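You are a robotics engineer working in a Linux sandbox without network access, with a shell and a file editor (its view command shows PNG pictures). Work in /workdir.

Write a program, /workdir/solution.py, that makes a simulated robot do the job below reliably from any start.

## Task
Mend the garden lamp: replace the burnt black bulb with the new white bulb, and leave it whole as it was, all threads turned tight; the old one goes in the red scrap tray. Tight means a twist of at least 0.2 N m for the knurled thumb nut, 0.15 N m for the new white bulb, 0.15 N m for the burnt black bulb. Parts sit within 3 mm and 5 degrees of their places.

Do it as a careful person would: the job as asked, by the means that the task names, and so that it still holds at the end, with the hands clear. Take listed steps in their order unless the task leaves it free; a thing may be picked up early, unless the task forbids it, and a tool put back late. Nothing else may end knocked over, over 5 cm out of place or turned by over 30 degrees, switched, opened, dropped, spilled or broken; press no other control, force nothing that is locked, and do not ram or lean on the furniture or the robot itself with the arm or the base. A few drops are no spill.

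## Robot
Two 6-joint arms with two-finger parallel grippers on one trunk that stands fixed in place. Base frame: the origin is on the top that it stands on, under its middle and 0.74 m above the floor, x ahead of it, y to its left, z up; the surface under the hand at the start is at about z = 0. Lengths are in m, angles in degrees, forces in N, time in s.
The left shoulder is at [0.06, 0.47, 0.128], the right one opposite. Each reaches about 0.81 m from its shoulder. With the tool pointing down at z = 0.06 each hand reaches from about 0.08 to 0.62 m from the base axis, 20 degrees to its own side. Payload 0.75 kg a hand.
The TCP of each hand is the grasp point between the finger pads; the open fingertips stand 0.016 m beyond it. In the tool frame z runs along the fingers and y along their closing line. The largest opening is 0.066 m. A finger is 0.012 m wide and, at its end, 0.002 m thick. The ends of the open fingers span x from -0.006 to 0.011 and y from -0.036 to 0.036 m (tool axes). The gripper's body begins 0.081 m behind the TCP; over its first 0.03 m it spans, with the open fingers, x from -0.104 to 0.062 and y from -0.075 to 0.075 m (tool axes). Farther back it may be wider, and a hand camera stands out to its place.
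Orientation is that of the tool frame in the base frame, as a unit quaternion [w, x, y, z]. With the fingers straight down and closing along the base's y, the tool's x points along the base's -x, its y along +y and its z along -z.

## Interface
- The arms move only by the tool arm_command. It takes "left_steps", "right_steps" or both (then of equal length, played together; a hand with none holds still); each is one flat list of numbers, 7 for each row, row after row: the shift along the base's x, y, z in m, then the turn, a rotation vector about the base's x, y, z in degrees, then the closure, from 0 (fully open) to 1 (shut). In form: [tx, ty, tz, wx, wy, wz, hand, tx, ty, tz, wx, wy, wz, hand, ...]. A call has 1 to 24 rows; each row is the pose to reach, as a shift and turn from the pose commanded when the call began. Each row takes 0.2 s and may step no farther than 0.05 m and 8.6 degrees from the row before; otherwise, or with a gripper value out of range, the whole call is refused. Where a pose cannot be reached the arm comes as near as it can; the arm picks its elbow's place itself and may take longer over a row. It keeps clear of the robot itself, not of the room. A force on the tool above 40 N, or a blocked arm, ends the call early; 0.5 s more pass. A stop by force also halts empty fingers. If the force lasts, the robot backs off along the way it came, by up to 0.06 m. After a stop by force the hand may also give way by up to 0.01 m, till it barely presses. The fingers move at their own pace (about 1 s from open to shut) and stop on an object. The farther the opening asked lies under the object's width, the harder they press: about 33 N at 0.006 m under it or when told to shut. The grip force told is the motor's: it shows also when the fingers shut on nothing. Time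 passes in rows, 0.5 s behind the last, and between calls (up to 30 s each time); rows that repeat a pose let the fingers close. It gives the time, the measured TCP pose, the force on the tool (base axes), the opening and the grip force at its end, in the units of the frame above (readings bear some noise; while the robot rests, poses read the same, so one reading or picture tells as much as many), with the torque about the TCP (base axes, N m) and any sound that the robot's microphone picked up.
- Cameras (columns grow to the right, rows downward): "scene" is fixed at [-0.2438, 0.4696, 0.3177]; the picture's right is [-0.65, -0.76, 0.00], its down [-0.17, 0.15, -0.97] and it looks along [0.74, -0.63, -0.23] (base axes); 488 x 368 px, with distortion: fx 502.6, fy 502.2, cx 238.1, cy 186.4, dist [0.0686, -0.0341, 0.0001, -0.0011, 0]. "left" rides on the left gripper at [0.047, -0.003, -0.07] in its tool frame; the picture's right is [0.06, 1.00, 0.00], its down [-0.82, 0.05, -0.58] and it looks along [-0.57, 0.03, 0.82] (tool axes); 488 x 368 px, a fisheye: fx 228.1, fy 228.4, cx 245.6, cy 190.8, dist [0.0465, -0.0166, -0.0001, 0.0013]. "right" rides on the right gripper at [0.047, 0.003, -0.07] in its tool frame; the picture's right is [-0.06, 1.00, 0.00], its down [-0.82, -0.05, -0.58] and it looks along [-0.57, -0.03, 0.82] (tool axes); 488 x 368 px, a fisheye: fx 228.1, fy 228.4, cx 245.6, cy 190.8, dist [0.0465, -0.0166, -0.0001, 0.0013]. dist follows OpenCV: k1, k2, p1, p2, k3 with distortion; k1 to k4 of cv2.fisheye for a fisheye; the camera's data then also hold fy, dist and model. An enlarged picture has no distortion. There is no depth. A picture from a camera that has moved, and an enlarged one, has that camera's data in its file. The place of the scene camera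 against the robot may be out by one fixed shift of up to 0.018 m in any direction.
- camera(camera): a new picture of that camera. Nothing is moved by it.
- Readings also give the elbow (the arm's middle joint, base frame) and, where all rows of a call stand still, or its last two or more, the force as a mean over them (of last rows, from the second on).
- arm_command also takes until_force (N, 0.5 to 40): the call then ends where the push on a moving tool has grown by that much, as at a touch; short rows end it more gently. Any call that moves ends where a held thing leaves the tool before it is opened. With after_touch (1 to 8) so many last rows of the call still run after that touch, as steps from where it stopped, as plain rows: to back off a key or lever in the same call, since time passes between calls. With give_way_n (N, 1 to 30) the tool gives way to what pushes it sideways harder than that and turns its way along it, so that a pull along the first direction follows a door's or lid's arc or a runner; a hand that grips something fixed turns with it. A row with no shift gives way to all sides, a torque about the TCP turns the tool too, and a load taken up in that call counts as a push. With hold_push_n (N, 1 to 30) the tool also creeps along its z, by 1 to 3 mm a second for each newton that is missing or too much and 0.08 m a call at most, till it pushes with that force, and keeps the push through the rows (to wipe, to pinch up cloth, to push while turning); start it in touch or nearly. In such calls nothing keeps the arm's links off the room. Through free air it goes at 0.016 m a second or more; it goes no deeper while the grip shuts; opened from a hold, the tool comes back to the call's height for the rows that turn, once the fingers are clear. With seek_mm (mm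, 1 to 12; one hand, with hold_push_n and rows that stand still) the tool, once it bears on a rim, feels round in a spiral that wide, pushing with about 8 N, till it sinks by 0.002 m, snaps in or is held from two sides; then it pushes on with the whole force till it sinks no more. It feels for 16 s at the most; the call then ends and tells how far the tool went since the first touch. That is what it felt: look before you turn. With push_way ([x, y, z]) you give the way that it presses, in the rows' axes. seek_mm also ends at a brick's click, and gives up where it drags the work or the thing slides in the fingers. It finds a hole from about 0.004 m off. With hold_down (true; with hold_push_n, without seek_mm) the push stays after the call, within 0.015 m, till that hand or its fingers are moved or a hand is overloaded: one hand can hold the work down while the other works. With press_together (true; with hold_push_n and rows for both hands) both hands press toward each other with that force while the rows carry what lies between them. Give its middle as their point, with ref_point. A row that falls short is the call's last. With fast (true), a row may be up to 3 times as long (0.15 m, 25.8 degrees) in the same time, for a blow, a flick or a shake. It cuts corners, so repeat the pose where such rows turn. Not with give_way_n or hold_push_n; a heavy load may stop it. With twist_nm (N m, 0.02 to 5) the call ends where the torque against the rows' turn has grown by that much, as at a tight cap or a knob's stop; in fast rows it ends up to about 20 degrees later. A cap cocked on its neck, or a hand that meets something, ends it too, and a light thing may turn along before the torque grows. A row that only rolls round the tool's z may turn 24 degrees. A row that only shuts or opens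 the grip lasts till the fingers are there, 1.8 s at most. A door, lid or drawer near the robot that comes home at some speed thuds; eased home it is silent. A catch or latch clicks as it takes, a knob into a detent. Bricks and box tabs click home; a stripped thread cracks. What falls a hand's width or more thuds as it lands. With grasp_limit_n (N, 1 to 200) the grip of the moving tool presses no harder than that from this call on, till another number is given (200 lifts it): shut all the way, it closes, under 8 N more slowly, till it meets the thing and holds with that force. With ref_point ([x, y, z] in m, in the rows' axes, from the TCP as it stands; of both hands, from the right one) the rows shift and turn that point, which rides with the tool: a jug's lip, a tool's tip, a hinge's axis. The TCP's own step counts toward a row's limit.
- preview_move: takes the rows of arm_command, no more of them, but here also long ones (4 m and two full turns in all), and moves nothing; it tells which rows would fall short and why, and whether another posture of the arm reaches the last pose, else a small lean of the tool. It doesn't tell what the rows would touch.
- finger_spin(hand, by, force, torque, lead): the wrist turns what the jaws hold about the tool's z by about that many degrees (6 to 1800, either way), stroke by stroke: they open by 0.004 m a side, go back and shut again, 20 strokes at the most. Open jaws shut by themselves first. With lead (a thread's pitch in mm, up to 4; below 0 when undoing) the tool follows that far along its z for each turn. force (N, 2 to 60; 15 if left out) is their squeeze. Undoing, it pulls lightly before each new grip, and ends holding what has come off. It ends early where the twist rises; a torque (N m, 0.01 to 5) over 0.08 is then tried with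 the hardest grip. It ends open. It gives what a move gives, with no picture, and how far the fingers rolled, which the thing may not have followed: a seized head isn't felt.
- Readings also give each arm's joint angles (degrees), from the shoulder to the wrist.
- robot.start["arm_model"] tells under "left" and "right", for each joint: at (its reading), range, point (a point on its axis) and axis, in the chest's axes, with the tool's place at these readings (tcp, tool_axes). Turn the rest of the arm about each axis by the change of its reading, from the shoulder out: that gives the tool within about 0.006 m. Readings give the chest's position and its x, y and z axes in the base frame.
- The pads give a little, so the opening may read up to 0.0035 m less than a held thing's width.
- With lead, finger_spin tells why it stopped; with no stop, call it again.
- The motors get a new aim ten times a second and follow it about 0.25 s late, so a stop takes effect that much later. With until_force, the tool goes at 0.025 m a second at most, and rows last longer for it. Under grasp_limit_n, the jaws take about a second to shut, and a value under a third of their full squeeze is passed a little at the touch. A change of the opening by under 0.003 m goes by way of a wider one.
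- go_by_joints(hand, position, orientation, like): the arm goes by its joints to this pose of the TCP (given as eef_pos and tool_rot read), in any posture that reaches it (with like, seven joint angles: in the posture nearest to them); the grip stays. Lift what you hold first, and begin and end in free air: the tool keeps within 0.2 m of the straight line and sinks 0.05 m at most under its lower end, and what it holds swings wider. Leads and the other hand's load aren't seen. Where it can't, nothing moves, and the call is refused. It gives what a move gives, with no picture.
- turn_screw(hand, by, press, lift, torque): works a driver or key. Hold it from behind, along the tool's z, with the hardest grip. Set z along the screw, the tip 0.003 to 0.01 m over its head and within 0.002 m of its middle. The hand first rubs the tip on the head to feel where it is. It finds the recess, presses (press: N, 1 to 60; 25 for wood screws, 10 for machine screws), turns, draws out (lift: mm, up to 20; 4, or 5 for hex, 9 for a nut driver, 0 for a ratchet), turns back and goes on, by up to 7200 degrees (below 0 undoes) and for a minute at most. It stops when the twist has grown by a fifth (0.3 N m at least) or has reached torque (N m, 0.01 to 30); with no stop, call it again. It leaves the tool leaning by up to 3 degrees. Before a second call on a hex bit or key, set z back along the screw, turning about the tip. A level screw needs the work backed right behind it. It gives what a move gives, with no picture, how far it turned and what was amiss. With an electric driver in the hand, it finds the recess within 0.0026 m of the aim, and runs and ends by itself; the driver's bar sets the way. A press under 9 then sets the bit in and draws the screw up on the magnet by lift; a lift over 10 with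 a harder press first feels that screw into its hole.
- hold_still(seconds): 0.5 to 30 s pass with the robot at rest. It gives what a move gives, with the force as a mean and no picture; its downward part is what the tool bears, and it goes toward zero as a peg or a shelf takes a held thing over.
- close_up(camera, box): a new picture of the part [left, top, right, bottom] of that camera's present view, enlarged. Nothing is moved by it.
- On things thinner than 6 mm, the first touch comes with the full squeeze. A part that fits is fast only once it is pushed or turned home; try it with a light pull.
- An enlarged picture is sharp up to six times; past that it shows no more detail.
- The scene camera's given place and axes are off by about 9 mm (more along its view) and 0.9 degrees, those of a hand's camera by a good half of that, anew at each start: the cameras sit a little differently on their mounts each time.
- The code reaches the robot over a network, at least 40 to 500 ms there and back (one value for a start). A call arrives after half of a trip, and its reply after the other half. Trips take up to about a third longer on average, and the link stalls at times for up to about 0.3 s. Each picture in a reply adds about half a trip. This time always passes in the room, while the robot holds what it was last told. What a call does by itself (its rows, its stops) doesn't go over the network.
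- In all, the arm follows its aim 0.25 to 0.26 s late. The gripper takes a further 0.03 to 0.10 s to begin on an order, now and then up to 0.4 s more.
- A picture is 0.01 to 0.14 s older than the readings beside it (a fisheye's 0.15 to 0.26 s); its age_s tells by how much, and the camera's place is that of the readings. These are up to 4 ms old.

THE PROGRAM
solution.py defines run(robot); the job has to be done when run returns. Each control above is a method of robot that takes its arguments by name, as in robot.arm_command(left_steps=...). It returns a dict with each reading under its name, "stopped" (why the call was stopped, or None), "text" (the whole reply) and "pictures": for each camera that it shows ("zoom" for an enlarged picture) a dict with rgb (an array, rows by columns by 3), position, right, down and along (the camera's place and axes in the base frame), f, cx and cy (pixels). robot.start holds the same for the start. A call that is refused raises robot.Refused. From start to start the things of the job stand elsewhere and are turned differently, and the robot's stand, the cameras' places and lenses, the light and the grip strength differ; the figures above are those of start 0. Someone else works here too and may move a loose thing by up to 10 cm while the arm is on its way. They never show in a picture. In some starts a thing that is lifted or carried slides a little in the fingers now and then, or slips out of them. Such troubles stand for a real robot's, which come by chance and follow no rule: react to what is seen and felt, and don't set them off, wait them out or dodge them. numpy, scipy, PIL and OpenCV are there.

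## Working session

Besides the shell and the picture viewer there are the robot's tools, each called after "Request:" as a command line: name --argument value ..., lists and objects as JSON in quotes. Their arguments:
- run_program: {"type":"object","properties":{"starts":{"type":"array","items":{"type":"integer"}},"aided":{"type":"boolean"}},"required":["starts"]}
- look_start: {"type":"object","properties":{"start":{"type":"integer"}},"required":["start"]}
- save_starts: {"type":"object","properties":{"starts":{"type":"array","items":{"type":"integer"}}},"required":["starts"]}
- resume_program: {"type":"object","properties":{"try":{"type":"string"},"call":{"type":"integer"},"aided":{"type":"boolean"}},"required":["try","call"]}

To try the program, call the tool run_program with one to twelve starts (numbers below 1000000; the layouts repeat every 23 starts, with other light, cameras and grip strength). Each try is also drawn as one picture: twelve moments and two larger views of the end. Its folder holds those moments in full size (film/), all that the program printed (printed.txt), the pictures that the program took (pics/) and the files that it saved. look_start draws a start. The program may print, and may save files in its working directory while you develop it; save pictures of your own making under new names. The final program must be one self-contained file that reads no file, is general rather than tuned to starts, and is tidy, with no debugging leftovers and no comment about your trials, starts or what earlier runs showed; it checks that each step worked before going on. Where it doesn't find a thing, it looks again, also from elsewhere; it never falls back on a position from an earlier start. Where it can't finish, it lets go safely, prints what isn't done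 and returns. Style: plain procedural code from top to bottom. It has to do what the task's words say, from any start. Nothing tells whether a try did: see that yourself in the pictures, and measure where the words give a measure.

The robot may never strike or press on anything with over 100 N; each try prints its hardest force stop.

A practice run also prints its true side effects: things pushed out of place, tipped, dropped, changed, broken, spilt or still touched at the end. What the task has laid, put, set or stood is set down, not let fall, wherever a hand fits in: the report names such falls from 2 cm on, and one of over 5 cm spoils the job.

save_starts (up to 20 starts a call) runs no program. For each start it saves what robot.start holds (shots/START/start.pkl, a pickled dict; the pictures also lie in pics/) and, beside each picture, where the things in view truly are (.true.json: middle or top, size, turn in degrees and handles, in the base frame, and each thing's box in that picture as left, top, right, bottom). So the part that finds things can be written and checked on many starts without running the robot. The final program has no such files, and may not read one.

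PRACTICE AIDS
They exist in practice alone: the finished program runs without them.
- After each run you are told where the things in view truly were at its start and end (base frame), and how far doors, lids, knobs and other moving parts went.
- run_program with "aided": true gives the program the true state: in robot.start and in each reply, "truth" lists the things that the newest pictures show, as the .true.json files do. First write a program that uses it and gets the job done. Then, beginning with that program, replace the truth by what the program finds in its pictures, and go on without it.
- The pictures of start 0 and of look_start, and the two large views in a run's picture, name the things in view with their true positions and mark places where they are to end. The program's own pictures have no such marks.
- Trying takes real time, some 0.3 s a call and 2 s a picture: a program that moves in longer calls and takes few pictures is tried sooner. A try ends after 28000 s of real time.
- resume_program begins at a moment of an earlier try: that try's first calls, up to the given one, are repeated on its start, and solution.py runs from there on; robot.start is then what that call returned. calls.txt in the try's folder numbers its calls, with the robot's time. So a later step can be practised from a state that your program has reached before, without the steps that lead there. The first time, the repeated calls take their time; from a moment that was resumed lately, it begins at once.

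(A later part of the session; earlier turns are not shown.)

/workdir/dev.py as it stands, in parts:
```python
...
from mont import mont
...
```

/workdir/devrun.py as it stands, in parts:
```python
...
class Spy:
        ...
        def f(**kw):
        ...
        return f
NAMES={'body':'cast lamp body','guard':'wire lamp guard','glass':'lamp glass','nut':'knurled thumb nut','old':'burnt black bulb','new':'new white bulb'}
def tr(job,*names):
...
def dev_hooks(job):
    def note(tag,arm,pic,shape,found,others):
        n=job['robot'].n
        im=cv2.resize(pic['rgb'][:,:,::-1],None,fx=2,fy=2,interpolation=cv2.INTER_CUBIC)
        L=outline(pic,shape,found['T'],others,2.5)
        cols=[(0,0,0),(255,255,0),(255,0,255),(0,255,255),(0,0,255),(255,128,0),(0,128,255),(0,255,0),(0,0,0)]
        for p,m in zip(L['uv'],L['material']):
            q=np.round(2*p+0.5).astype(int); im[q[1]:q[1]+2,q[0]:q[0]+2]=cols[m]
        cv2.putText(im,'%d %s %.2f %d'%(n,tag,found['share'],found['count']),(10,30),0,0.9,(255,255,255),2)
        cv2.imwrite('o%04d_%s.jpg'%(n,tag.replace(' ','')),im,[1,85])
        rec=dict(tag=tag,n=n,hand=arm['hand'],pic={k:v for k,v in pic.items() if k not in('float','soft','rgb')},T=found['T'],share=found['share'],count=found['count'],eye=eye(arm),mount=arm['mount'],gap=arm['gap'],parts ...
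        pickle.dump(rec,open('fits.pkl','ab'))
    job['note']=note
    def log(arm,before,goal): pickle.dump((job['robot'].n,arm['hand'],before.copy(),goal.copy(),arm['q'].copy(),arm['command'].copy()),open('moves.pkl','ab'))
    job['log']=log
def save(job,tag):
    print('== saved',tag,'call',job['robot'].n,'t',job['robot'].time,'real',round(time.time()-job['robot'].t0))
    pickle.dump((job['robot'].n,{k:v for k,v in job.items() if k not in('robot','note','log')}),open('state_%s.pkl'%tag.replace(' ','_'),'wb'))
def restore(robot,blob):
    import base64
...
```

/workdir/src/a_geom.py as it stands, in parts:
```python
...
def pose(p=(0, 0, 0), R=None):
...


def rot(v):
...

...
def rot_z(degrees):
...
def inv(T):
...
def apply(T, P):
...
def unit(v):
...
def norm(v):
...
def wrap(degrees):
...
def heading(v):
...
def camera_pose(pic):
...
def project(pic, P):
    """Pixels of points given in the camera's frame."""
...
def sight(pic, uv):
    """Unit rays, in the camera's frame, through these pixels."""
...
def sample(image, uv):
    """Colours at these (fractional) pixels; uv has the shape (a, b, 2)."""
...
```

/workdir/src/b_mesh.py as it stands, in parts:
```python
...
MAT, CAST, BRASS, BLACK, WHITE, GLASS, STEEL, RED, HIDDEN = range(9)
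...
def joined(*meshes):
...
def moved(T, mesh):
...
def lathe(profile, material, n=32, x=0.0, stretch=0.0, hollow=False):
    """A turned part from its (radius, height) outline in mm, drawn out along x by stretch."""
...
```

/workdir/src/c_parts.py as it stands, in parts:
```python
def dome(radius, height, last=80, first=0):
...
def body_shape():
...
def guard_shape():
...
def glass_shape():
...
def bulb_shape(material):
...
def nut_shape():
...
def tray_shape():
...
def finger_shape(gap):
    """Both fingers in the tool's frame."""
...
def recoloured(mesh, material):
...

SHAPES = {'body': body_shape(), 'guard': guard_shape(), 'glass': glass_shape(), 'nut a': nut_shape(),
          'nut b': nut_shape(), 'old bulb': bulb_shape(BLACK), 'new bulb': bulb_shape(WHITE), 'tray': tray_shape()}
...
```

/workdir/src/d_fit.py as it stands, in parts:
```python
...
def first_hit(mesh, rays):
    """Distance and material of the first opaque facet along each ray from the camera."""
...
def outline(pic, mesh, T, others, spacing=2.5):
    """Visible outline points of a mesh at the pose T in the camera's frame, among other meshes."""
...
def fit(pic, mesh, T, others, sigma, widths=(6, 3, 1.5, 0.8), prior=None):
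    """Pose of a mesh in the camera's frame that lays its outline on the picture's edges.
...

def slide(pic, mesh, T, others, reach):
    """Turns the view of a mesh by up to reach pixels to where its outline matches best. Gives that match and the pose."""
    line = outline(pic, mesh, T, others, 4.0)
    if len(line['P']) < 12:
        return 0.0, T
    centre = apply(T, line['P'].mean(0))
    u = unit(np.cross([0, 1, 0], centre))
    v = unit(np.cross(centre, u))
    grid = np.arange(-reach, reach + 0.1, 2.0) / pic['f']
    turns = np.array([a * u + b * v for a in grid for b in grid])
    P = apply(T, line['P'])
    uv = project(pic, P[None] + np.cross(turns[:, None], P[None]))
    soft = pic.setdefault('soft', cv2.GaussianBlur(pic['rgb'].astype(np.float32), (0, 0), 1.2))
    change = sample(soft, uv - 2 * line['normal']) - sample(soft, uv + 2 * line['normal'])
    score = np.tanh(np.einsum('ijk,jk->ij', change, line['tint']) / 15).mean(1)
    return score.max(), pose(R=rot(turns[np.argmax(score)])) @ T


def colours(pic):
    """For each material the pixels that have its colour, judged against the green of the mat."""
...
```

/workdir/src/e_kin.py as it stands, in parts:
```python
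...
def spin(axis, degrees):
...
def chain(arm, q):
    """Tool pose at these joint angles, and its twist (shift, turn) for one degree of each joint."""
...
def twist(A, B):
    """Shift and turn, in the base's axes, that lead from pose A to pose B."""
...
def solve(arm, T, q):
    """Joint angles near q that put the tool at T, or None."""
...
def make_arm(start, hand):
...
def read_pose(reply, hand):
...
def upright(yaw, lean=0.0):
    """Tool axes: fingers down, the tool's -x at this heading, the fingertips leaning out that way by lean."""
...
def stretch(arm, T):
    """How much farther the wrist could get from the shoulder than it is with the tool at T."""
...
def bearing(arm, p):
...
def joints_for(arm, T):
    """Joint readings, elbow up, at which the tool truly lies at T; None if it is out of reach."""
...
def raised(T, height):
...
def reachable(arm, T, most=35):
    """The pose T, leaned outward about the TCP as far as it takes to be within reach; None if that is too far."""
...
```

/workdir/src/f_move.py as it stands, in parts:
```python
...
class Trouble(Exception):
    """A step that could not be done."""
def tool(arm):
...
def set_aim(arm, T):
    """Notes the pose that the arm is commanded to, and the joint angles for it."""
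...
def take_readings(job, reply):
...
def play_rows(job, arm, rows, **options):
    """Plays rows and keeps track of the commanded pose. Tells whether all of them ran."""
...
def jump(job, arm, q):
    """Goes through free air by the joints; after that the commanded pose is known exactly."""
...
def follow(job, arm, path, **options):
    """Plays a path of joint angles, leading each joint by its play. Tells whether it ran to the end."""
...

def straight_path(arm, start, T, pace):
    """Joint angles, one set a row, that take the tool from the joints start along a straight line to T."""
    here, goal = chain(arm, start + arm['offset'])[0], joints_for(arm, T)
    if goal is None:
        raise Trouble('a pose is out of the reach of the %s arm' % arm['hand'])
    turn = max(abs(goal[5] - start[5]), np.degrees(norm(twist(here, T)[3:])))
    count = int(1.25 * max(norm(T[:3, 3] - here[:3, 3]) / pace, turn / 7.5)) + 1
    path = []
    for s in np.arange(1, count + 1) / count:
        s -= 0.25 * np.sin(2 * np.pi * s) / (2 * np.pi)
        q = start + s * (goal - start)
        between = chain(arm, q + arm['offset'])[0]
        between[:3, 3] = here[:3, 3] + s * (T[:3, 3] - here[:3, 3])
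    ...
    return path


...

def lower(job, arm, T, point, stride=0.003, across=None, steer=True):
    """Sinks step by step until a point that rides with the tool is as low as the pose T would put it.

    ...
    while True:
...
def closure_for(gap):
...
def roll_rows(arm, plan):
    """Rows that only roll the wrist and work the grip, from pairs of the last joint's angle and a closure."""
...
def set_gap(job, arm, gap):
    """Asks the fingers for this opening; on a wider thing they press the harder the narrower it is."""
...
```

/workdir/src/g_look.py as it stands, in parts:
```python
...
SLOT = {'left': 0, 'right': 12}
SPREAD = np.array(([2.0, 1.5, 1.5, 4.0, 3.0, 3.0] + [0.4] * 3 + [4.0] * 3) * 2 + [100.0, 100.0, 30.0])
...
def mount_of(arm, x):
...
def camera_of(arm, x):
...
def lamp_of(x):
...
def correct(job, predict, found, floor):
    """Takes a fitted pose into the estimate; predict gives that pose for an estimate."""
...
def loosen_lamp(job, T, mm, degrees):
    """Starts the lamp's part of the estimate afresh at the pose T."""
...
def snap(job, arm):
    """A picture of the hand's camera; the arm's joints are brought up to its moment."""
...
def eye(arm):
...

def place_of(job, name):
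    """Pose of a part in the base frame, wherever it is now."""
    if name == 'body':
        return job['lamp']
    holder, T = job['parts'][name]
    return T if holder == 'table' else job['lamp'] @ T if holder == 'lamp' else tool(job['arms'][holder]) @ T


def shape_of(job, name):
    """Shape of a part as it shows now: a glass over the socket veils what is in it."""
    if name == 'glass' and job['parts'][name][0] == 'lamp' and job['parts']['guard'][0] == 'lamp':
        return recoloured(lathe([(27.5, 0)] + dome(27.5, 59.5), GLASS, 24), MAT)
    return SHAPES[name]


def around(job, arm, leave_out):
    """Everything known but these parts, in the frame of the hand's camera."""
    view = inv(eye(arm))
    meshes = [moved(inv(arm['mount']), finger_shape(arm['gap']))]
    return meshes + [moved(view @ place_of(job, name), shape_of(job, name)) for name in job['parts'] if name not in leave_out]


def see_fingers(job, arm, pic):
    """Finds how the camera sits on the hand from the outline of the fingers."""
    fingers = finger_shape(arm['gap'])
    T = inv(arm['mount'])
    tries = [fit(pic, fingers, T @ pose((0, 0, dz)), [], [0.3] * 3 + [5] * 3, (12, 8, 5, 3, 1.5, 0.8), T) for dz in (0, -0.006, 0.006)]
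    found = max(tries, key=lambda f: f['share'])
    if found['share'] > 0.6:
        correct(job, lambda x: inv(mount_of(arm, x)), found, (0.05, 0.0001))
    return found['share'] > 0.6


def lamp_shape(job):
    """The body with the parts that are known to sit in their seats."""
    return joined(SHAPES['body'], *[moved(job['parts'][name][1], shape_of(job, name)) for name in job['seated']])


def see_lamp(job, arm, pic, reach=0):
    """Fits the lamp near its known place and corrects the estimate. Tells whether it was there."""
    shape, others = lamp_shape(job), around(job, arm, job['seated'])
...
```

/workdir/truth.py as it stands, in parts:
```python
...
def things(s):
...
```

```bash
cd /workdir && python3 - <<'E'
s=open('src/d_fit.py').read()
s=s.replace("    return score.max(), pose(R=rot(turns[np.argmax(score)])) @ T\n","    return score.max(), pose(np.cross(turns[np.argmax(score)], centre)) @ T\n")
s=s.replace('"""Turns the view of a mesh by up to reach pixels','"""Shifts a mesh across the view by up to reach pixels')
open('src/d_fit.py','w').write(s)
s=open('src/c_parts.py').read()
s=s[:s.index("SHAPES = {")]+'''# What is known of each kind of thing; heights count from its foot.
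#   colour, size, middle   how it shows from afar: material, width and height of the patch
#   period                 the turn after which it looks the same, 0 if it is round
#   discs                  the room it takes: x, radius and top of upright cylinders
#   grip, pad              the height at which it is held, and that point in the tool's frame
#   width, opening, force  the fingers' gap on it and round it, and their squeeze when carrying it
#   seat, rest, entry      height of its foot over the lamp's: fixed, lying loose, and just touching on the way down
#   pitch, tight           its thread, and the twist to which it is tightened
NUT = dict(shape=nut_shape(), colour=BRASS, size=0.025, middle=0.012, period=0, discs=[(0, 0.013, 0.015)],
           grip=0.0105, pad=(0.0015, 0, 0.0095), width=0.0258, opening=0.036, force=30,
           seat=0.033, rest=0.0387, entry=0.0435, pitch=0.001, tight=0.38)
BULB = dict(size=0.045, middle=0.05, period=0, discs=[(0, 0.023, 0.076)],
            grip=0.0535, pad=(0.0, 0, 0.002), width=0.043, opening=0.058, force=15,
            seat=0.021, rest=0.03, entry=0.047, pitch=0.0036, tight=0.28)
PARTS = {
    'body': dict(shape=body_shape(), colour=CAST, size=0.12, middle=0.02, period=180,
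                 discs=[(-0.04, 0.049, 0.028), (0.04, 0.049, 0.028), (0, 0.061, 0.028), (0, 0.02, 0.047),
                        (-0.066, 0.005, 0.044), (0.066, 0.005, 0.044)]),
    'tray': dict(shape=tray_shape(), colour=RED, size=0.14, middle=0.02, period=180, discs=[(0, 0.095, 0.03)]),
    'guard': dict(shape=guard_shape(), colour=BLACK, size=0.09, middle=0.035, period=180,
                  discs=[(0, 0.037, 0.085), (0, 0.02, 0.097), (-0.06, 0.018, 0.004), (0.06, 0.018, 0.004)],
                  grip=0.093, pad=(0.003, 0, 0.0105), width=0.0236, opening=0.036, force=33,
                  seat=0.029, rest=0.029, entry=0.0435, clear=0.11),
    'glass': dict(shape=glass_shape(), colour=GLASS, size=0.065, middle=0.04, period=0, discs=[(0, 0.034, 0.087)],
                  grip=0.048, pad=(0.002, 0, 0.01), width=0.055, opening=0.066, force=18,
                  seat=0.021, rest=0.021, entry=0.029, clear=0.099),
    'nut a': dict(NUT, x=0.066), 'nut b': dict(NUT, x=-0.066),
    'old bulb': dict(BULB, shape=bulb_shape(BLACK), colour=BLACK),
    'new bulb': dict(BULB, shape=bulb_shape(WHITE), colour=WHITE)}


def on_lamp(name, level):
    """Pose of a part in the lamp's frame with its foot at one of its named heights."""
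    return pose((PARTS[name].get('x', 0), 0, PARTS[name][level]))
'''
open('src/c_parts.py','w').write(s)
s=open('src/g_look.py').read()
s=s[:s.index('def place_of')]+'''def place_of(job, name):
    """Pose of a part in the base frame, wherever it is now."""
    holder, T = job['parts'][name]
    return T if holder == 'table' else job['lamp'] @ T if holder == 'lamp' else tool(job['arms'][holder]) @ T


def held_by(job, arm):
    return next((name for name, (holder, _) in job['parts'].items() if holder == arm['hand']), None)


def standing(T):
    return pose(T[:3, 3], rot_z(heading(T[:3, 0])))


def shape_of(job, name):
    """Shape of a part as it shows now: under the guard, the glass only veils what is behind it."""
    if name == 'glass' and {'glass', 'guard'} <= set(job['seated']):
        return recoloured(lathe([(27.5, 0)] + dome(27.5, 59.5), GLASS, 24), MAT)
    return PARTS[name]['shape']


def around(job, arm, leave_out):
    """The fingers and everything known but these parts, in the frame of the hand's camera."""
    view = inv(eye(arm))
    return [moved(inv(arm['mount']), finger_shape(arm['gap']))] + [
        moved(view @ place_of(job, name), shape_of(job, name)) for name in job['parts'] if name not in leave_out]


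def see_fingers(job, arm, pic):
    """Finds how the camera sits on the hand from the outline of the fingers."""
    fingers, T = finger_shape(arm['gap']), inv(arm['mount'])
    found = best_fit(fit(pic, fingers, T @ pose((0, 0, dz)), [], [0.3] * 3 + [5] * 3, (12, 8, 5, 3, 1.5, 0.8), T)
                     for dz in (0, -0.006, 0.006))
    if found['share'] > 0.6:
        correct(job, lambda x: inv(mount_of(arm, x)), found, (0.05, 0.0001))
    return found['share'] > 0.6


def lamp_shape(job):
    """The body with the parts that are known to sit in their seats."""
    return joined(*[moved(job['parts'][name][1], shape_of(job, name)) for name in job['seated']])


def see_lamp(job, arm, pic, reach=0):
    """Fits the lamp near its known place and corrects the estimate. Tells whether it was there."""
    shape, others = lamp_shape(job), around(job, arm, job['seated'])
    T = inv(eye(arm)) @ lamp_of(job['x'])
    found = fit(pic, shape, T, others, [1, 1, 4, 5, 5, 2], (4, 2, 1.2, 0.8))
    if found['share'] < 0.75 or reach:
        loose = [8] * 3 + [25] * 3 if reach else [1, 1, 8, 12, 12, 3]
        T = slide(pic, shape, T, others, reach or 24)[1]
        found = best_fit([found, fit(pic, shape, T, others, loose, (6, 4, 3, 1.5, 0.8, 0.8))])
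    job['note']('lamp', arm, pic, shape, found, others)
    if found['share'] < 0.6 or found['count'] < 80:
        return False
    shift = inv(lamp_of(job['x'])) @ eye(arm) @ found['T']
    if not reach and (norm(shift[:2, 3]) > 0.002 or abs(heading(shift[:3, 0])) > 0.8):
        loosen_lamp(job, eye(arm) @ found['T'], 5, 3)
    correct(job, lambda x: inv(camera_of(arm, x)) @ lamp_of(x), found, (0.15, 0.0004))
    seen, level = eye(arm) @ found['T'], lamp_of(job['x'])
    near = np.clip(apply(inv(level), tool(arm)[:3, 3]), (-0.066, 0, 0.03), (0.066, 0, 0.045))
    job['lamp'] = pose(apply(seen, near) - apply(level, near)) @ level
    return True


def see_part(job, arm, pic, name):
    """Fits a loose or held part near its known place and notes where it is. Tells whether it was there."""
    part, holder = PARTS[name], job['parts'][name][0]
    shape, others = part['shape'], around(job, arm, [name])
    T, turn = inv(eye(arm)) @ place_of(job, name), 4 if part['period'] else 0.01
    found = fit(pic, shape, T, others, [0.3, 0.3, turn, 3, 3, 3], (4, 2, 1.2, 0.8))
    if found['share'] < 0.75 and holder != arm['hand']:
        found = best_fit([found, fit(pic, shape, slide(pic, shape, T, others, 24)[1], others, [0.3, 0.3, turn, 5, 5, 4])])
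    if holder != 'table':
        starts = [found['T']]
        if found['share'] < 0.7 and holder == arm['hand']:
            pivot = inv(arm['mount']) @ pose(part['pad'])
            starts += [pivot @ pose((0, 0, dz), spin((0, 1, 0), a)) @ inv(pivot) @ T for a in (-22, -10, 0, 10, 22) for dz in (0, 0.006)]
        tilted = best_fit(fit(pic, shape, S, others, [5, 5, turn, 4, 4, 4], (4, 2, 1.2, 0.8)) for S in starts)
        if tilted['share'] > found['share'] + (-0.01 if part['period'] else 0.06):
            found = tilted
    job['note'](name, arm, pic, shape, found, others)
    if found['share'] < 0.55 or found['count'] < 25:
        return False
    T = eye(arm) @ found['T']
    job['parts'][name] = holder, standing(T) if holder == 'table' else inv(job['lamp'] if holder == 'lamp' else tool(arm)) @ T
    return True


def see(job, arm, name):
    """Takes a picture and checks a part at its known place."""
    pic = snap(job, arm)
    if job['parts'][name][0] == 'lamp' and not see_lamp(job, arm, pic):
        return False
    return name in job['seated'] or see_part(job, arm, pic, name)
'''
open('src/g_look.py','w').write(s)
s=open('src/d_fit.py').read()
s=s.replace("def slide(",'''def best_fit(fits):
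    return max(fits, key=lambda found: found['share'] * found['count'] / (found['count'] + 10))


def slide(''')
open('src/d_fit.py','w').write(s)
s=open('src/f_move.py').read()
a=s.index('def straight_path'); b=s.index('def lower')
s=s[:a]+'''def straight_way(arm, A, B, pace):
    """Tool poses, one a row, on the straight line from A to B, each with joint angles near those for it."""
    start, goal = (arm['q'] if A is None else joints_for(arm, A)), joints_for(arm, B)
    if start is None or goal is None:
        raise Trouble('a pose is out of the reach of the %s arm' % arm['hand'])
    A = tool(arm) if A is None else A
    turn = max(abs(goal[5] - start[5]), np.degrees(norm(twist(A, B)[3:])))
    count = int(1.25 * max(norm(B[:3, 3] - A[:3, 3]) / pace, turn / 7.5)) + 1
    for s in np.arange(1, count + 1) / count:
        s -= 0.25 * np.sin(2 * np.pi * s) / (2 * np.pi)
        q = start + s * (goal - start) + arm['offset']
        yield pose(A[:3, 3] + s * (B[:3, 3] - A[:3, 3]), chain(arm, q)[0][:3, :3]), q


def move(job, arm, T, pace=0.03):
    """Takes the tool along a straight line to the true pose T."""
    path = []
    for between, near in straight_way(arm, None, T, pace):
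        q = solve(arm, between, near) if stretch(arm, between) > 0.002 else None
        path.append((near if q is None else q) - arm['offset'])
    if not follow(job, arm, path):
        raise Trouble('the %s arm was stopped on its way' % arm['hand'])


'''+s[b:]
open('src/f_move.py','w').write(s)
E
cat > src/h_way.py <<'E'


# ---------------------------------------------------------------- free room and ways through it

CELL = 0.01
CELLS = np.stack(np.meshgrid(np.arange(0, 0.7, CELL), np.arange(-0.6, 0.6, CELL), [0.0], indexing='ij'), -1)[:, :, 0]
HIGH = 0.16     # a height of the TCP at which the fingers pass over every part


def cell_of(points):
    index = np.round((np.asarray(points)[..., :2] - CELLS[0, 0, :2]) / CELL).astype(int)
    return tuple(np.moveaxis(np.clip(index, 0, np.array(CELLS.shape[:2]) - 1), -1, 0))


def chart(job, arm, pic):
    """Notes where the picture shows bare mat, and where paper: a leaflet that stands and leans back."""
    masks, P = colours(pic), apply(inv(eye(arm)), CELLS)
    uv, far = project(pic, P), np.linalg.norm(P, axis=-1)
    h, w = pic['rgb'].shape[:2]
    seen = (uv[..., 0] > 3) & (uv[..., 0] < w - 4) & (uv[..., 1] > 3) & (uv[..., 1] < h - 4) & (P[..., 2] > 0.5 * far) & (far < 0.5)
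    mat, white = (sample(masks[m].astype(np.float32), uv) > 0.9 for m in (MAT, WHITE))
    dark = sample(ndimage.maximum_filter(masks[BLACK], 5).astype(np.float32), uv) > 0
    doubt = seen & ~mat & ~dark
    known = joined(*[recoloured(mesh, BLACK) for mesh in around(job, arm, [])])
    doubt[doubt] = first_hit(known, unit(P[doubt]))[0] > 1
    job['free'] = job['free'] & ~doubt | seen & mat
    job['mat'] |= seen & mat
    job['paper'] |= doubt & white
    labels, count = ndimage.label(job['paper'] & ~job['mat'], np.ones((3, 3)))
    sheets = np.isin(labels, 1 + np.flatnonzero(np.bincount(labels.ravel(), minlength=count + 1)[1:] > 45))
    behind = np.cumsum(np.cumsum(sheets, axis=0) > 0, axis=0) * CELL
    job['hill'] = ndimage.maximum_filter(np.minimum(1.55 * behind, 0.27), 3)


def hand_points(gap):
    """Points on the outside of the hand, in the tool's frame."""
    g = 500 * gap
    fingers = [(x, side * (g + y), z) for side in (-1, 1) for x, y, z in
               [(3, 2, 16), (-11, 13, -10), (13, 13, -10), (-21, 23, -34), (18, 23, -34), (-22, 32, -58), (22, 32, -58)]]
    body = [(x, y, z) for x in (-104, -63, -21, 21, 62) for y in (-75, -37, 0, 37, 75) for z in (-81, -111) if x > -100 or abs(y) < 40]
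    camera = [(x, y, -62) for x in (32, 62) for y in (-15, 15)]
    back = [(-125, -25, -120), (-125, 25, -120)] + [(x, y, -200) for x in (-45, 45) for y in (-45, 45)]
    return np.array(fingers + body + camera + back) / 1000


def discs_of(job, leave_out):
    """Upright cylinders (x, y, radius, top) round the camera pole and the parts that stand on the table or the lamp."""
    discs = [(0.0, 0.0, 0.03, 2.0), (0.0, 0.0, 0.055, 0.12)]
    for name, (holder, _) in job['parts'].items():
        if holder in ('table', 'lamp') and name not in leave_out:
            T = place_of(job, name)
            discs += [(*apply(T, (x, 0, 0))[:2], radius, T[2, 3] + top) for x, radius, top in PARTS[name]['discs']]
    return np.array(discs)


def clearance(job, points, discs):
    """The least distance of these points from the cylinders and from the leaflet."""
    beside = np.linalg.norm(points[:, None, :2] - discs[:, :2], axis=-1) - discs[:, 2]
    hill = job['hill'][cell_of(points)]
    return min(np.maximum(beside, points[:, None, 2] - discs[:, 3]).min(), np.where(hill > 0, 0.6 * (points[:, 2] - hill), 1).min())


def at_height(T, z):
    return raised(T, z - T[2, 3])


def travel(job, arm, T):
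    """Goes up, across and down to the pose T: an empty hand over everything, a loaded one no higher than it has to."""
    here, name, points, discs = tool(arm), held_by(job, arm), hand_points(arm['gap']), discs_of(job, [])
    if name:
        points = np.vstack([points, apply(job['parts'][name][1], PARTS[name]['shape']['points'][::5])])
    near = norm(T[:2, 3] - here[:2, 3]) < 0.012 and norm(twist(here, T)[3:]) < 0.2
    lowest = max(here[2, 3], T[2, 3], 0 if name or near else HIGH)
    middle = pose((0.27, (here[1, 3] + T[1, 3]) / 2, 0))
    for height in np.arange(lowest, lowest + 0.16, 0.012):
        for turns in ([], [middle @ pose(R=here[:3, :3]), middle @ pose(R=T[:3, :3])]):
            way = [reachable(arm, at_height(P, height)) for P in [here, *turns, T]]
            if any(P is None for P in way):
                continue
            swept = np.vstack([apply(P, points) for A, B in zip(way, way[1:]) for P, _ in straight_way(arm, A, B, 0.025)])
            if near or swept[:, 2].min() > 0.038 and clearance(job, swept, discs) > (0.01 if height < HIGH else 0.004):
                for P in way + [T]:
                    if P is T and norm(twist(way[-1], T)) > 1e-4 or P is way[-1] or norm(twist(tool(arm), P)[:3]) > 0.006:
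                        move(job, arm, P, 0.022 if name else 0.035)
                return
    raise Trouble('the %s arm finds no clear way' % arm['hand'])


def standby(arm):
    return pose((0.27, 0.44 if arm['hand'] == 'left' else -0.44, 0.22), upright(0))


def park(job, arm):
    if norm(twist(tool(arm), standby(arm))[:3]) > 0.04:
        travel(job, arm, standby(arm))


def use(job, arm):
    """Makes room for this arm."""
    for other in job['arms'].values():
        if other is not arm:
            park(job, other)
E
cat > src/i_find.py <<'E'


# ---------------------------------------------------------------- finding things

TOUR = [('right', 0.22, -0.30), ('right', 0.36, -0.22), ('right', 0.20, -0.08), ('right', 0.38, -0.05),
        ('left', 0.20, 0.05), ('left', 0.38, 0.03), ('left', 0.42, 0.18), ('left', 0.22, 0.22)]


def likely_spots(job, arm, pic, name, others):
    """Places on the table where the picture shows the part's colour with mat round it, the likeliest first."""
    part, masks, camera = PARTS[name], colours(pic), eye(arm)
    blur = 0.3 * part['size'] * pic['f'] / (camera[2, 3] - part['middle'])
    score = (cv2.GaussianBlur(masks[part['colour']].astype(np.float32), (0, 0), blur)
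             * cv2.GaussianBlur(masks[MAT].astype(np.float32), (0, 0), 2.2 * blur))
    v, u = np.nonzero((score == ndimage.maximum_filter(score, int(2 * blur) + 1)) & (score > 0.06))
    rays = sight(pic, np.column_stack([u, v])[np.argsort(-score[v, u])]).reshape(-1, 3)
    rays = rays[first_hit(joined(*others), rays)[0] > 1] @ camera[:3, :3].T
    spots = [camera[:3, 3] + ray * (part['middle'] - camera[2, 3]) / ray[2] for ray in rays if ray[2] < -0.45]
    return [(x, y, 0) for x, y, _ in spots if 0.03 < x < 0.63 and abs(y) < 0.58][:4]


def search(job, arm, pic, name):
    """Looks for a thing anywhere on the table in this picture and notes its place. Tells whether it is there."""
    part, lamp = PARTS[name], name == 'body'
    shape = lamp_shape(job) if lamp else part['shape']
    others = around(job, arm, [n for n, (holder, _) in job['parts'].items() if n == name or lamp and holder == 'lamp'])
    yaw = heading(place_of(job, name)[:3, 0]) if name in job['parts'] else 0.0
    yaws = yaw + (np.arange(-90, 90, 15) if part['period'] else np.zeros(1))
    sigma = [5, 5, 10, 25, 25, 20] if lamp else [1, 1, 10 if part['period'] else 0.01, 10, 10, 8]
    for spot in likely_spots(job, arm, pic, name, others):
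        reach = 6 + 0.3 * part['size'] * pic['f'] / eye(arm)[2, 3]
        tries = sorted((slide(pic, shape, inv(eye(arm)) @ pose(spot, rot_z(a)), others, reach) for a in yaws), key=lambda t: -t[0])
        found = best_fit(fit(pic, shape, T, others, sigma, (6, 4, 3, 1.5, 0.8, 0.8)) for _, T in tries[:2])
        T = eye(arm) @ found['T']
        job['note']('search ' + name, arm, pic, shape, found, others)
        whole = len(outline(pic, shape, found['T'], [])['P'])
        if found['share'] > 0.68 and found['count'] > max(25, 0.6 * whole) and abs(T[2, 3]) < (0.04 if lamp else 0.015):
            if lamp:
                job['lamp'] = pose((*T[:2, 3], 0), standing(T)[:3, :3])
                loosen_lamp(job, T, 25, 8)
            else:
                job['parts'][name] = 'table', standing(T)
            return True
    return False


def view_from(job, arm, spot, height, turn=0.0, back=0.0):
    """A picture from over this spot, or from as near to it as the arm gets; None if it gets nowhere near."""
    azimuth, discs = bearing(arm, spot), discs_of(job, [])
    for short in np.arange(back, back + 0.2, 0.03):
        T = reachable(arm, pose(np.r_[spot[:2], height] - short * rot_z(azimuth)[:, 0], upright(azimuth + turn)), 25)
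        if T is not None and clearance(job, apply(T, hand_points(arm['gap'])), discs) > 0.02:
            use(job, arm)
            travel(job, arm, T)
            return snap(job, arm)
    return None


def find(job, name):
    """Searches the table for a thing, first round its last known place."""
    busy = [arm for arm in job['arms'].values() if held_by(job, arm)]
    views = [(job['arms'][hand], np.array([x, y, 0]), 0.24, turn) for turn in (0, 50) for hand, x, y in TOUR]
    if name in job['parts']:
        last = place_of(job, name)[:3, 3]
        arm = min(busy or job['arms'].values(), key=lambda a: norm(tool(a)[:3, 3] - last))
        views.sort(key=lambda v: norm(v[1] - last) + 0.1 * (v[0] is not arm) + 0.3 * bool(v[3]))
        views = [(arm, last, 0.2, turn) for turn in (0, 80, -80)] + views
    for arm, spot, height, turn in views:
        pic = view_from(job, arm, spot, height, turn) if not busy or arm is busy[0] else None
        if pic is not None and search(job, arm, pic, name) and (name != 'body' or see_lamp(job, arm, pic, 10)):
            return
    raise Trouble('the %s is not to be found' % name)


def calibrate(job, arm):
    """Looks at the lamp from several sides, which tells how far the arm's joints are off their readings."""
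    good = 0
    for turn, back, height in [(0, 0.05, 0.21), (70, 0.02, HIGH), (-70, 0.02, HIGH), (0, 0.13, HIGH), (35, 0, 0.2), (-35, 0.08, 0.2)]:
        pic = view_from(job, arm, job['lamp'][:3, 3], height, turn, back)
        if pic is not None and (see_lamp(job, arm, pic, 10 if good else 44) or search(job, arm, pic, 'body') and see_lamp(job, arm, pic, 10)):
            good += 1
            if good > 2:
                chart(job, arm, pic)
            if good == 4:
                return
    if good < 2:
        raise Trouble('the %s hand gets no good view of the lamp' % arm['hand'])


def survey(job):
    """Finds the lamp, the tray and the new bulb, calibrates both arms and charts the table."""
    arms, pictures = job['arms'], job['robot'].start['pictures']
    sure = {hand: see_fingers(job, arm, dict(pictures[hand])) for hand, arm in arms.items()}
    seen = any(search(job, arm, dict(pictures[hand]), 'body') for hand, arm in arms.items())
    for hand, arm in arms.items():
        jump(job, arm, joints_for(arm, raised(standby(arm), 0.02)))
        if not sure[hand]:
            see_fingers(job, arm, snap(job, arm))
    if not seen:
        find(job, 'body')
    for hand in ('left', 'right'):
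        calibrate(job, arms[hand])
        for spot in [np.array([x, y, 0]) for side, x, y in TOUR if side == hand]:
            pic = view_from(job, arms[hand], spot, 0.24)
            if pic is not None:
                for name in ('tray', 'new bulb'):
                    if name not in job['parts']:
                        search(job, arms[hand], pic, name)
                chart(job, arms[hand], pic)
    for name in ('tray', 'new bulb'):
        if name not in job['parts']:
            find(job, name)
E
cat > src/j_hand.py <<'E'


# ---------------------------------------------------------------- choosing grips

LEANS = (0, 9, 18, 27, 36)


def yaw_of(T):
    return heading(T[:3, 1]) - 90


def grip_pose(name, T, yaw, lean):
    """The tool's pose that grips a part whose pose is T."""
    R = upright(yaw, lean)
    return pose(apply(T, (0, 0, PARTS[name]['grip'])) - R @ PARTS[name]['pad'], R)


def placing(held, foot, yaw):
    """The tool's pose, at this yaw, that stands a held part upright with its foot at this point."""
    return pose(foot, rot_z(yaw - yaw_of(inv(held)))) @ inv(held)


def lift_of(name):
    """How far a part has to rise from its seat to be clear of the lamp."""
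    return PARTS[name].get('clear', PARTS[name]['entry'] + 0.002) + 0.006 - PARTS[name]['rest']


def lamp_parts(job):
    return [name for name, (holder, _) in job['parts'].items() if holder == 'lamp']


def pose_cost(job, arm, T, name, lift, at_lamp):
    """How awkward it is to work on a part with the tool at T and to rise from there; inf if it cannot be done."""
    spare = stretch(arm, raised(T, lift))
    q = joints_for(arm, T) if spare > 0.005 else None
    if q is None:
        return np.inf
    discs = discs_of(job, [name, 'tray'] + (lamp_parts(job) if at_lamp else []))
    room = clearance(job, apply(T, hand_points(PARTS[name]['opening'])), discs)
    if room < 0.002:
        return np.inf
    return (abs(q[5]) / 170)**2 + 3 * max(0, 1 - room / 0.025) + 2 * max(0, 1 - spare / 0.025) + 2 * max(0, 1 - q[4] / 40)


def facing_lamp(job, name):
    """Yaws at which the fingers fit beside the guard at a nut, each with its departure from the best."""
    yaw = heading(-PARTS[name]['x'] * job['lamp'][:3, 0])
    return [(yaw + off, off) for off in (0, -8, 8, -16, 16)]


def all_round(arm, p):
    return [(bearing(arm, p) + off, 0) for off in range(-150, 151, 30)]


def seat_poses(job, arm, name, held):
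    """Tool poses that would put a held part loose on its seat, each with a cost."""
    seat = job['lamp'] @ on_lamp(name, 'rest')
    if 'pitch' not in PARTS[name]:
        poses = [(seat @ pose(R=rot_z(a)) @ inv(held), 30 * bool(a)) for a in (0, 180)]
    else:
        yaws = facing_lamp(job, name) if 'x' in PARTS[name] else all_round(arm, seat[:3, 3])
        poses = [(placing(held, seat[:3, 3], yaw), abs(off) / 10) for yaw, off in yaws]
    return [(cost + pose_cost(job, arm, T, name, lift_of(name), True), T) for T, cost in poses]


def tray_poses(job, arm, name, held):
    """Tool poses that would lay a held bulb in the tray, leaning, with its tip on the floor; each with a cost."""
    centre, poses = place_of(job, 'tray')[:3, 3], []
    for yaw, _ in all_round(arm, centre):
        out = rot_z(yaw)
        T = placing(held, centre + 0.02 * out[:, 0] + (0, 0, 0.004), yaw)
        foot = apply(T, held[:3, 3])
        T = pose(foot, spin(out[:, 1], -max(0, 40 - np.degrees(np.arccos(-T[2, 2]))))) @ pose(-foot) @ T
        poses.append((pose_cost(job, arm, T, name, 0.04, False), T))
    return poses


def table_poses(job, arm, name, held):
    """Tool poses that would stand a held part on bare mat, clear of all else and near the lamp; each with a cost."""
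    part, discs = PARTS[name], discs_of(job, [])
    radius, top = max(abs(x) + r for x, r, _ in part['discs']), max(top for _, _, top in part['discs'])
    bare = ndimage.distance_transform_edt(np.pad(job['free'], 1))[1:-1, 1:-1] * CELL - radius
    apart = (np.linalg.norm(CELLS[:, :, None, :2] - discs[:, :2], axis=-1) - discs[:, 2]).min(-1) - radius
    reach = np.linalg.norm(CELLS - arm['point'][1] * (1, 1, 0), axis=-1)
    cost = (np.linalg.norm(CELLS[..., :2] - tool(arm)[:2, 3], axis=-1) / 0.1 + 3 * np.maximum(0, 1 - bare / 0.03)
            + 5 * np.maximum(0, 1 - apart / (0.06 if top > 0.05 else 0.045)) + np.maximum(0, abs(reach - 0.37) - 0.1) / 0.03)
    cost[(bare < 0.005) | (apart < 0.012) | (CELLS[..., 0] < 0.1)] = np.inf
    poses = []
    for _ in range(6):
        best = np.unravel_index(np.argmin(cost), cost.shape)
        for yaw, _ in all_round(arm, CELLS[best]):
            T = placing(held, CELLS[best], yaw)
            turn = abs(wrap(yaw - yaw_of(tool(arm)))) / 360
            poses.append((cost[best] + turn + pose_cost(job, arm, T, name, 0.05, False), T))
        cost[np.linalg.norm(CELLS - CELLS[best], axis=-1) < 0.04] = np.inf
    return poses


def cheapest(options, failure):
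    best = min(options, key=lambda option: option[0], default=[np.inf])
    if best[0] == np.inf:
        raise Trouble(failure)
    return best


def carrying_grip(job, name, goals=None):
    """The arm, yaw and lean with which to pick a part up so that it can be put down at one of the goals."""
    T, at_lamp, options = place_of(job, name), job['parts'][name][0] == 'lamp', []
    for lean in LEANS:
        for arm in job['arms'].values():
            if name == 'guard':
                yaws = [(heading(T[:3, 0]) + a, 15 * (a % 180 == 0)) for a in (0, 90, 180, 270)]
            else:
                yaws = facing_lamp(job, name) if at_lamp and 'x' in PARTS[name] else all_round(arm, T[:3, 3])
            onward = None
            for yaw, off in yaws:
                G = grip_pose(name, standing(T), yaw, lean)
                cost = pose_cost(job, arm, G, name, lift_of(name) if at_lamp else 0.01, at_lamp)
                if cost < np.inf and goals and (onward is None or 'pitch' not in PARTS[name]):
                    onward = min(c for c, _ in goals(job, arm, name, inv(G) @ standing(T)))
                away = min(1, norm(tool(arm)[:3, 3] - G[:3, 3]) / 0.3)
                options.append((cost + (onward or 0) + abs(off) / 10 + lean / 6 + away, arm, yaw, lean))
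        if min(option[0] for option in options) < (lean + 9) / 6:
            break
    return cheapest(options, 'no arm can carry the %s' % name)[1:]


def turning_grip(job, name):
    """The arm and yaw with which to turn a threaded part; notes between which angles its wrist may roll."""
    T, options = standing(place_of(job, name)), []
    nut, gap = 'x' in PARTS[name], PARTS[name]['opening']
    for arm in job['arms'].values():
        for yaw, off in facing_lamp(job, name) if nut else all_round(arm, T[:3, 3]):
            G = grip_pose(name, job['lamp'] @ on_lamp(name, 'rest'), yaw, 0)
            cost = pose_cost(job, arm, G, name, 0.004, True)
            if cost < np.inf:
                middle, (least, most) = joints_for(arm, G)[5] + off, arm['range'][5] + (3, -3)
                half = 23.5 if nut else 47
                low = max(least, middle - half - 6, min(middle - half, most - 2 * half))
                high = min(most, middle + half + 6, low + 2 * half)
                discs = discs_of(job, lamp_parts(job))
                room = min(clearance(job, apply(G @ pose(R=rot_z(a)), hand_points(gap)), discs) for a in np.linspace(-half, half, 5))
                away = min(1, norm(tool(arm)[:3, 3] - G[:3, 3]) / 0.3)
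                cost += 3 * (2 * half / (high - low) - 1) + abs(off) / 10 + away + 9 * max(0, 1 - room / 0.015)
                options.append((cost, arm, yaw, (low, high)))
    _, arm, yaw, arm['window'] = cheapest(options, 'no arm can turn the %s' % name)
    return arm, yaw, 0


# ---------------------------------------------------------------- handling parts

def squeeze_gap(name, force):
    return PARTS[name]['width'] - force / 5200


def off_centre(job, arm, name):
    """Where the part's gripping point lies from its place between the pads, in the tool's frame."""
    return apply(inv(tool(arm)) @ place_of(job, name), (0, 0, PARTS[name]['grip'])) - PARTS[name]['pad']


def centred(job, arm, name, slack=1.0):
    return (np.abs(off_centre(job, arm, name)) < slack * np.array([0.0018, 0.0018, 0.0025])).all()


def rise(job, arm, height, pace=0.012):
    move(job, arm, reachable(arm, raised(tool(arm), height)) if stretch(arm, raised(tool(arm), height)) < 0.003 else raised(tool(arm), height), pace)


def reach_for(job, name, choose):
    """Brings an open hand round a part, looking on the way and starting anew if it has moved. Gives the arm."""
    part = PARTS[name]
    over = max(top for _, _, top in part['discs']) - part['grip'] + 0.016 - part['pad'][2] + 0.008
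    for attempt in range(6):
        arm, yaw, lean = choose()
        planned = place_of(job, name)

        def aim(height=0.0):
            return raised(grip_pose(name, standing(place_of(job, name)), yaw, lean), height)

        def still_there():
            if not see(job, arm, name):
                find(job, 'body' if job['parts'][name][0] == 'lamp' else name)
            shift = twist(planned, place_of(job, name))
            return norm(shift[:3]) < 0.015 and abs(shift[5]) < 0.1

        use(job, arm)
        away = twist(tool(arm), aim())
        if norm(away[:2]) > 0.006 or abs(away[2]) > over + 0.02 or norm(away[3:5]) > 0.1:
            travel(job, arm, reachable(arm, at_height(aim(), max(HIGH, aim(over + 0.015)[2, 3]))))
            set_gap(job, arm, part['opening'])
            if not still_there():
                continue
            move(job, arm, reachable(arm, aim(over + 0.012)), 0.022)
            lower(job, arm, reachable(arm, aim(over)), part['pad'], 0.006, 0.0015)
        else:
            set_gap(job, arm, part['opening'])
            play_rows(job, arm, roll_rows(arm, [(joints_for(arm, aim())[5], arm['closure'])]))
        for trial in range(3):
            if not still_there():
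                break
            if centred(job, arm, name, 1 + 0.3 * trial):
                return arm
            if tool(arm)[2, 3] < aim(0.005)[2, 3]:
                rise(job, arm, 0.01)
            lower(job, arm, aim(), part['pad'], 0.005, 0.0012)
    raise Trouble('the hand could not be brought round the %s' % name)


def holding(job, arm, name, pic):
    """Checks by squeeze and sight that a part is still in the hand, and notes how it lies there."""
    if arm['squeeze'] > 2 and arm['gap'] > PARTS[name]['width'] - 0.012 and see_part(job, arm, pic, name):
        return
    T = place_of(job, name)
    job['parts'][name] = 'table', pose((*T[:2, 3], 0), standing(T)[:3, :3])
    raise Trouble('the %s has left the hand' % name)


def pick(job, name, goals=None):
    """Grips a loose part and lifts it clear. Gives the arm."""
    arm = reach_for(job, name, lambda: carrying_grip(job, name, goals))
    at_lamp = job['parts'][name][0] == 'lamp'
    set_gap(job, arm, squeeze_gap(name, PARTS[name]['force']))
    job['parts'][name] = arm['hand'], inv(tool(arm)) @ place_of(job, name)
    job['seated'] = [n for n in job['seated'] if n != name]
    rise(job, arm, lift_of(name) if at_lamp else 0.015, 0.006)
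    pic = snap(job, arm)
    holding(job, arm, name, pic)
    chart(job, arm, pic)
    return arm


def let_go(job, arm, name, holder):
    T = place_of(job, name)
    job['parts'][name] = holder, inv(job['lamp']) @ T if holder == 'lamp' else standing(T)
    set_gap(job, arm, PARTS[name]['opening'])


def set_down(job, arm, name, goals):
    """Carries a held part to the best of the goals, lowers it till it bears and lets go."""
    _, T = cheapest(goals(job, arm, name, job['parts'][name][1]), 'there is no room for the %s' % name)
    foot = apply(T, job['parts'][name][1][:3, 3])
    travel(job, arm, raised(T, 0.04))
    holding(job, arm, name, snap(job, arm))
    point = job['parts'][name][1][:3, 3]
    T = pose(foot - apply(T, point)) @ T
    move(job, arm, raised(T, 0.018), 0.012)
    lower(job, arm, raised(T, -0.006), point, 0.003, steer=False)
    job['trace'](arm, None)
    let_go(job, arm, name, 'table')


def roll(job, arm, plan):
    if not play_rows(job, arm, roll_rows(arm, plan)):
        raise Trouble('the %s hand was stopped while turning' % arm['hand'])


def strokes(job, arm, name, degrees, force):
    """Turns a part by at least so many degrees, clockwise if positive, stroke by stroke."""
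    start, end = arm['window'] if degrees > 0 else arm['window'][::-1]
    shut, loose = closure_for(squeeze_gap(name, force)), closure_for(PARTS[name]['width'] + 0.007)
    stroke = [(end, shut), (end, shut), (start, loose), (start, loose)]
    roll(job, arm, [(arm['command'][5], loose), (start, loose)])
    count, most = int(abs(degrees / (end - start))) + 1, 24 // (2 * int(abs(end - start) / 23.8) + 4)
    for first in range(0, count, most):
        roll(job, arm, stroke * min(most, count - first))
    roll(job, arm, [((start + end) / 2, loose)])
E
cat > src/k_job.py <<'E'


# ---------------------------------------------------------------- the job

def new_job(robot):
    start, seated = robot.start, ['body', 'guard', 'glass', 'nut a', 'nut b']
    job = {'robot': robot, 'arms': {hand: make_arm(start, hand) for hand in SLOT}, 'x': np.zeros(len(SPREAD)),
           'P': np.diag(SPREAD**2), 'lamp': pose((0.3, 0, -1)), 'seated': seated,
           'parts': {name: ('lamp', pose() if name == 'body' else on_lamp(name, 'seat')) for name in seated + ['old bulb']},
           'hill': np.zeros(CELLS.shape[:2]), **{key: np.zeros(CELLS.shape[:2], bool) for key in ('free', 'mat', 'paper')}}
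    job['note'] = job['log'] = job['trace'] = lambda *a: None
    take_readings(job, start)
    for hand, arm in job['arms'].items():
        nominal = inv(read_pose(start, hand)) @ camera_pose(start['pictures'][hand])
        arm.update(nominal=nominal, mount=nominal, offset=np.zeros(6), slack=np.zeros(6), closure=0.0)
        set_aim(arm, chain(arm, arm['q'])[0])
    return job
E
python3 - <<'E'
s=open('/workdir/devrun.py').read()
s=s.replace("    job['log']=log\n","""    job['log']=log
    def trace(arm,e):
        if job.get('verbose') and e is not None: print('      lower',np.round(np.r_[e[:3]*1000,np.degrees(e[3:])],1).tolist())
    job['trace']=trace
""").replace("not in('robot','note','log')","not in('robot','note','log','trace')")
s=s.replace("        cv2.imwrite('o%04d_%s.jpg'","        if job.get('verbose'): print('    fit #%d %s %.2f %d'%(n,tag,found['share'],found['count']))\n        cv2.imwrite('o%04d_%s.jpg'")
s=s.replace("'new':'new white bulb'}","'new':'new white bulb','tray':'red scrap tray'}")
s+='''def belief(job,*names):
    return ' '.join('%s:%s%s y%d'%(n,job['parts'][n][0],(place_of(job,n)[:3,3]*1000).round(1).tolist(),heading(place_of(job,n)[:3,0])) for n in names or job['parts']).replace(', ',',')
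def show_map(job,tag):
    im=np.zeros(CELLS.shape,np.uint8); im[job['mat']]=(0,90,0); im[job['free']]=(0,200,0); im[job['paper']&~job['mat']]=(255,255,255); im[...,2]=np.maximum(im[...,2],job['hill']*900)
    im=cv2.resize(im.transpose(1,0,2)[::-1],None,fx=5,fy=5,interpolation=cv2.INTER_NEAREST)
    for x,y,r,t in discs_of(job,[]): cv2.circle(im,(int(x*500+2),int((0.59-y)*500+2)),int(r*500),(0,255,255),1)
    cv2.imwrite('map_%s.png'%tag,im)
'''
open('/workdir/devrun.py','w').write(s)
E
cat > t11.py <<'E'
from dev import *
from truth import things
import time
np.set_printoptions(suppress=True,precision=1,linewidth=160)
class Rb: pass
for s in range(26):
    r=Rb(); r.start=pickle.load(open(f'shots/{s}/start.pkl','rb')); t=things(s); out=''; t0=time.time()
    for h in ('left','right'):
        job=new_job(r); arm=job['arms'][h]; pic=dict(r.start['pictures'][h]); see_fingers(job,arm,pic)
        log=[]; job['note']=lambda tag,a,p,sh,f,o: log.append('%.2f'%f['share'])
        for n,k in (('body','lamp glass'),('new bulb','new white bulb'),('tray','red scrap tray')):
            log.clear(); ok=search(job,arm,pic,n)
            out+=' %s %s'%(n[:4],','.join(log))+(' OK %.0f'%(1000*norm(place_of(job,n)[:2,3]-t[k][0]['centre'][:2])) if ok and k in t else '')
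        out+=' |'
    print(s,out,round(time.time()-t0,1))
E
python3 t11.py
```

```text
0  body 0.89 OK 8 new  0.00,0.00,0.36,0.41 tray 1.00 OK 11 | body 0.93 OK 53 new  0.84,0.36,0.27,0.00 tray 0.96 OK 31 | 1.9
1  body 0.89 OK 19 new  0.87 OK 16 tray 0.00 | body 0.87 OK 18 new  0.48,0.89 tray 0.99 OK 17 | 1.7
2  body 0.41 new  0.94 OK 14 tray 0.89 | body 0.90 new  0.96 OK 25 tray 1.00 OK 15 | 1.9
3  body 0.55 new  1.00 OK 4 tray 1.00 OK 28 | body 0.91 OK 18 new  0.29,0.51,0.45 tray 1.00 OK 18 | 1.9
4  body 0.89 OK 2 new  0.88 OK 9 tray 0.50 | body 0.97 OK 16 new  0.00,0.28,0.24 tray 1.00 OK 8 | 1.7
5  body 0.83 OK 14 new  0.89 OK 12 tray 1.00 | body 0.95 OK 18 new  0.42 tray 1.00 OK 12 | 1.9
6  body 0.89 OK 6 new  0.94 OK 15 tray 0.94 | body 0.89 OK 13 new  0.00,0.42,0.31,0.32 tray 1.00 OK 2 | 2.0
7  body 0.87 OK 8 new  1.00 OK 9 tray 0.95 | body 0.92 OK 9 new  0.90 OK 10 tray 1.00 OK 8 | 2.0
8  body 0.83 OK 12 new  0.85 OK 10 tray 0.93 | body 0.71 OK 26 new  0.30 tray 1.00 | 2.1
9  body  new  0.44,0.50,0.35,0.30 tray  | body 0.33 new  0.36,0.26,0.25,0.40 tray 1.00 OK 8 | 1.2
10  body 0.26 new  0.71 OK 14 tray 1.00 | body 0.94 OK 24 new  0.00,0.36,0.28 tray 1.00 OK 21 | 1.9
11  body 0.90 OK 7 new  1.00 OK 6 tray 1.00 | body 0.91 OK 0 new  1.00,0.27,0.38,0.23 tray 0.99 OK 9 | 2.1
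12  body 0.84 OK 5 new  0.94 OK 8 tray 1.00 | body 0.90 OK 19 new  0.00 tray 1.00 OK 8 | 2.3
13  body 0.86 OK 18 new  0.43,0.00 tray 0.64 | body 0.95 OK 16 new  0.31,0.47,0.50,0.35 tray 1.00 OK 18 | 2.3
14  body 0.39 new  0.94 OK 11 tray 1.00 OK 16 | body 0.94 OK 1 new  0.94,0.33 tray 1.00 OK 4 | 1.9
15  body  new  0.41,0.85,0.40,0.36 tray  | body 0.93 OK 39 new  0.00,0.30 tray 1.00 | 1.2
16  body 0.41 new  0.00,0.00,0.43,0.20 tray 0.97 | body 0.93 OK 24 new  0.00,0.00 tray 1.00 OK 8 | 2.3
17  body  new  0.96 OK 11 tray 1.00 | body  new  1.00,0.34,0.38 tray 1.00 | 1.1
18  body  new  0.92,0.23,0.62,0.33 tray  | body 0.46 new  1.00 OK 10 tray 0.99 OK 8 | 1.4
19  body 0.25 new  0.87 OK 11 tray 0.00 | body 0.94 OK 12 new  0.38,0.40 tray 0.98 OK 6 | 2.2
20  body 0.18,0.27 new  0.79 OK 11 tray 1.00 OK 33 | body 0.91 OK 19 new  0.50,0.23 tray 1.00 OK 12 | 2.8
21  body 0.86 OK 13 new  0.83 OK 13 tray 0.97 | body 0.89 OK 11 new  1.00,0.50,0.23 tray 1.00 OK 15 | 2.1
22  body 0.26 new  0.87 OK 20 tray 0.00 | body 0.92 OK 11 new  0.39,0.37,0.00,0.29 tray 1.00 OK 2 | 2.0
23  body 0.88 new  0.00,0.00,0.41,0.24 tray 0.97 | body 0.87 new  0.80,0.50,0.28 tray 0.96 OK 40 | 2.2
24  body 0.90 OK 15 new  0.88 OK 14 tray 1.00 | body 0.00 new  0.93 OK 16 tray 1.00 OK 13 | 1.7
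25  body  new  0.76,0.00,0.48,0.00 tray  | body  new  0.00,0.28,0.00,0.36 tray 1.00 | 0.8
```

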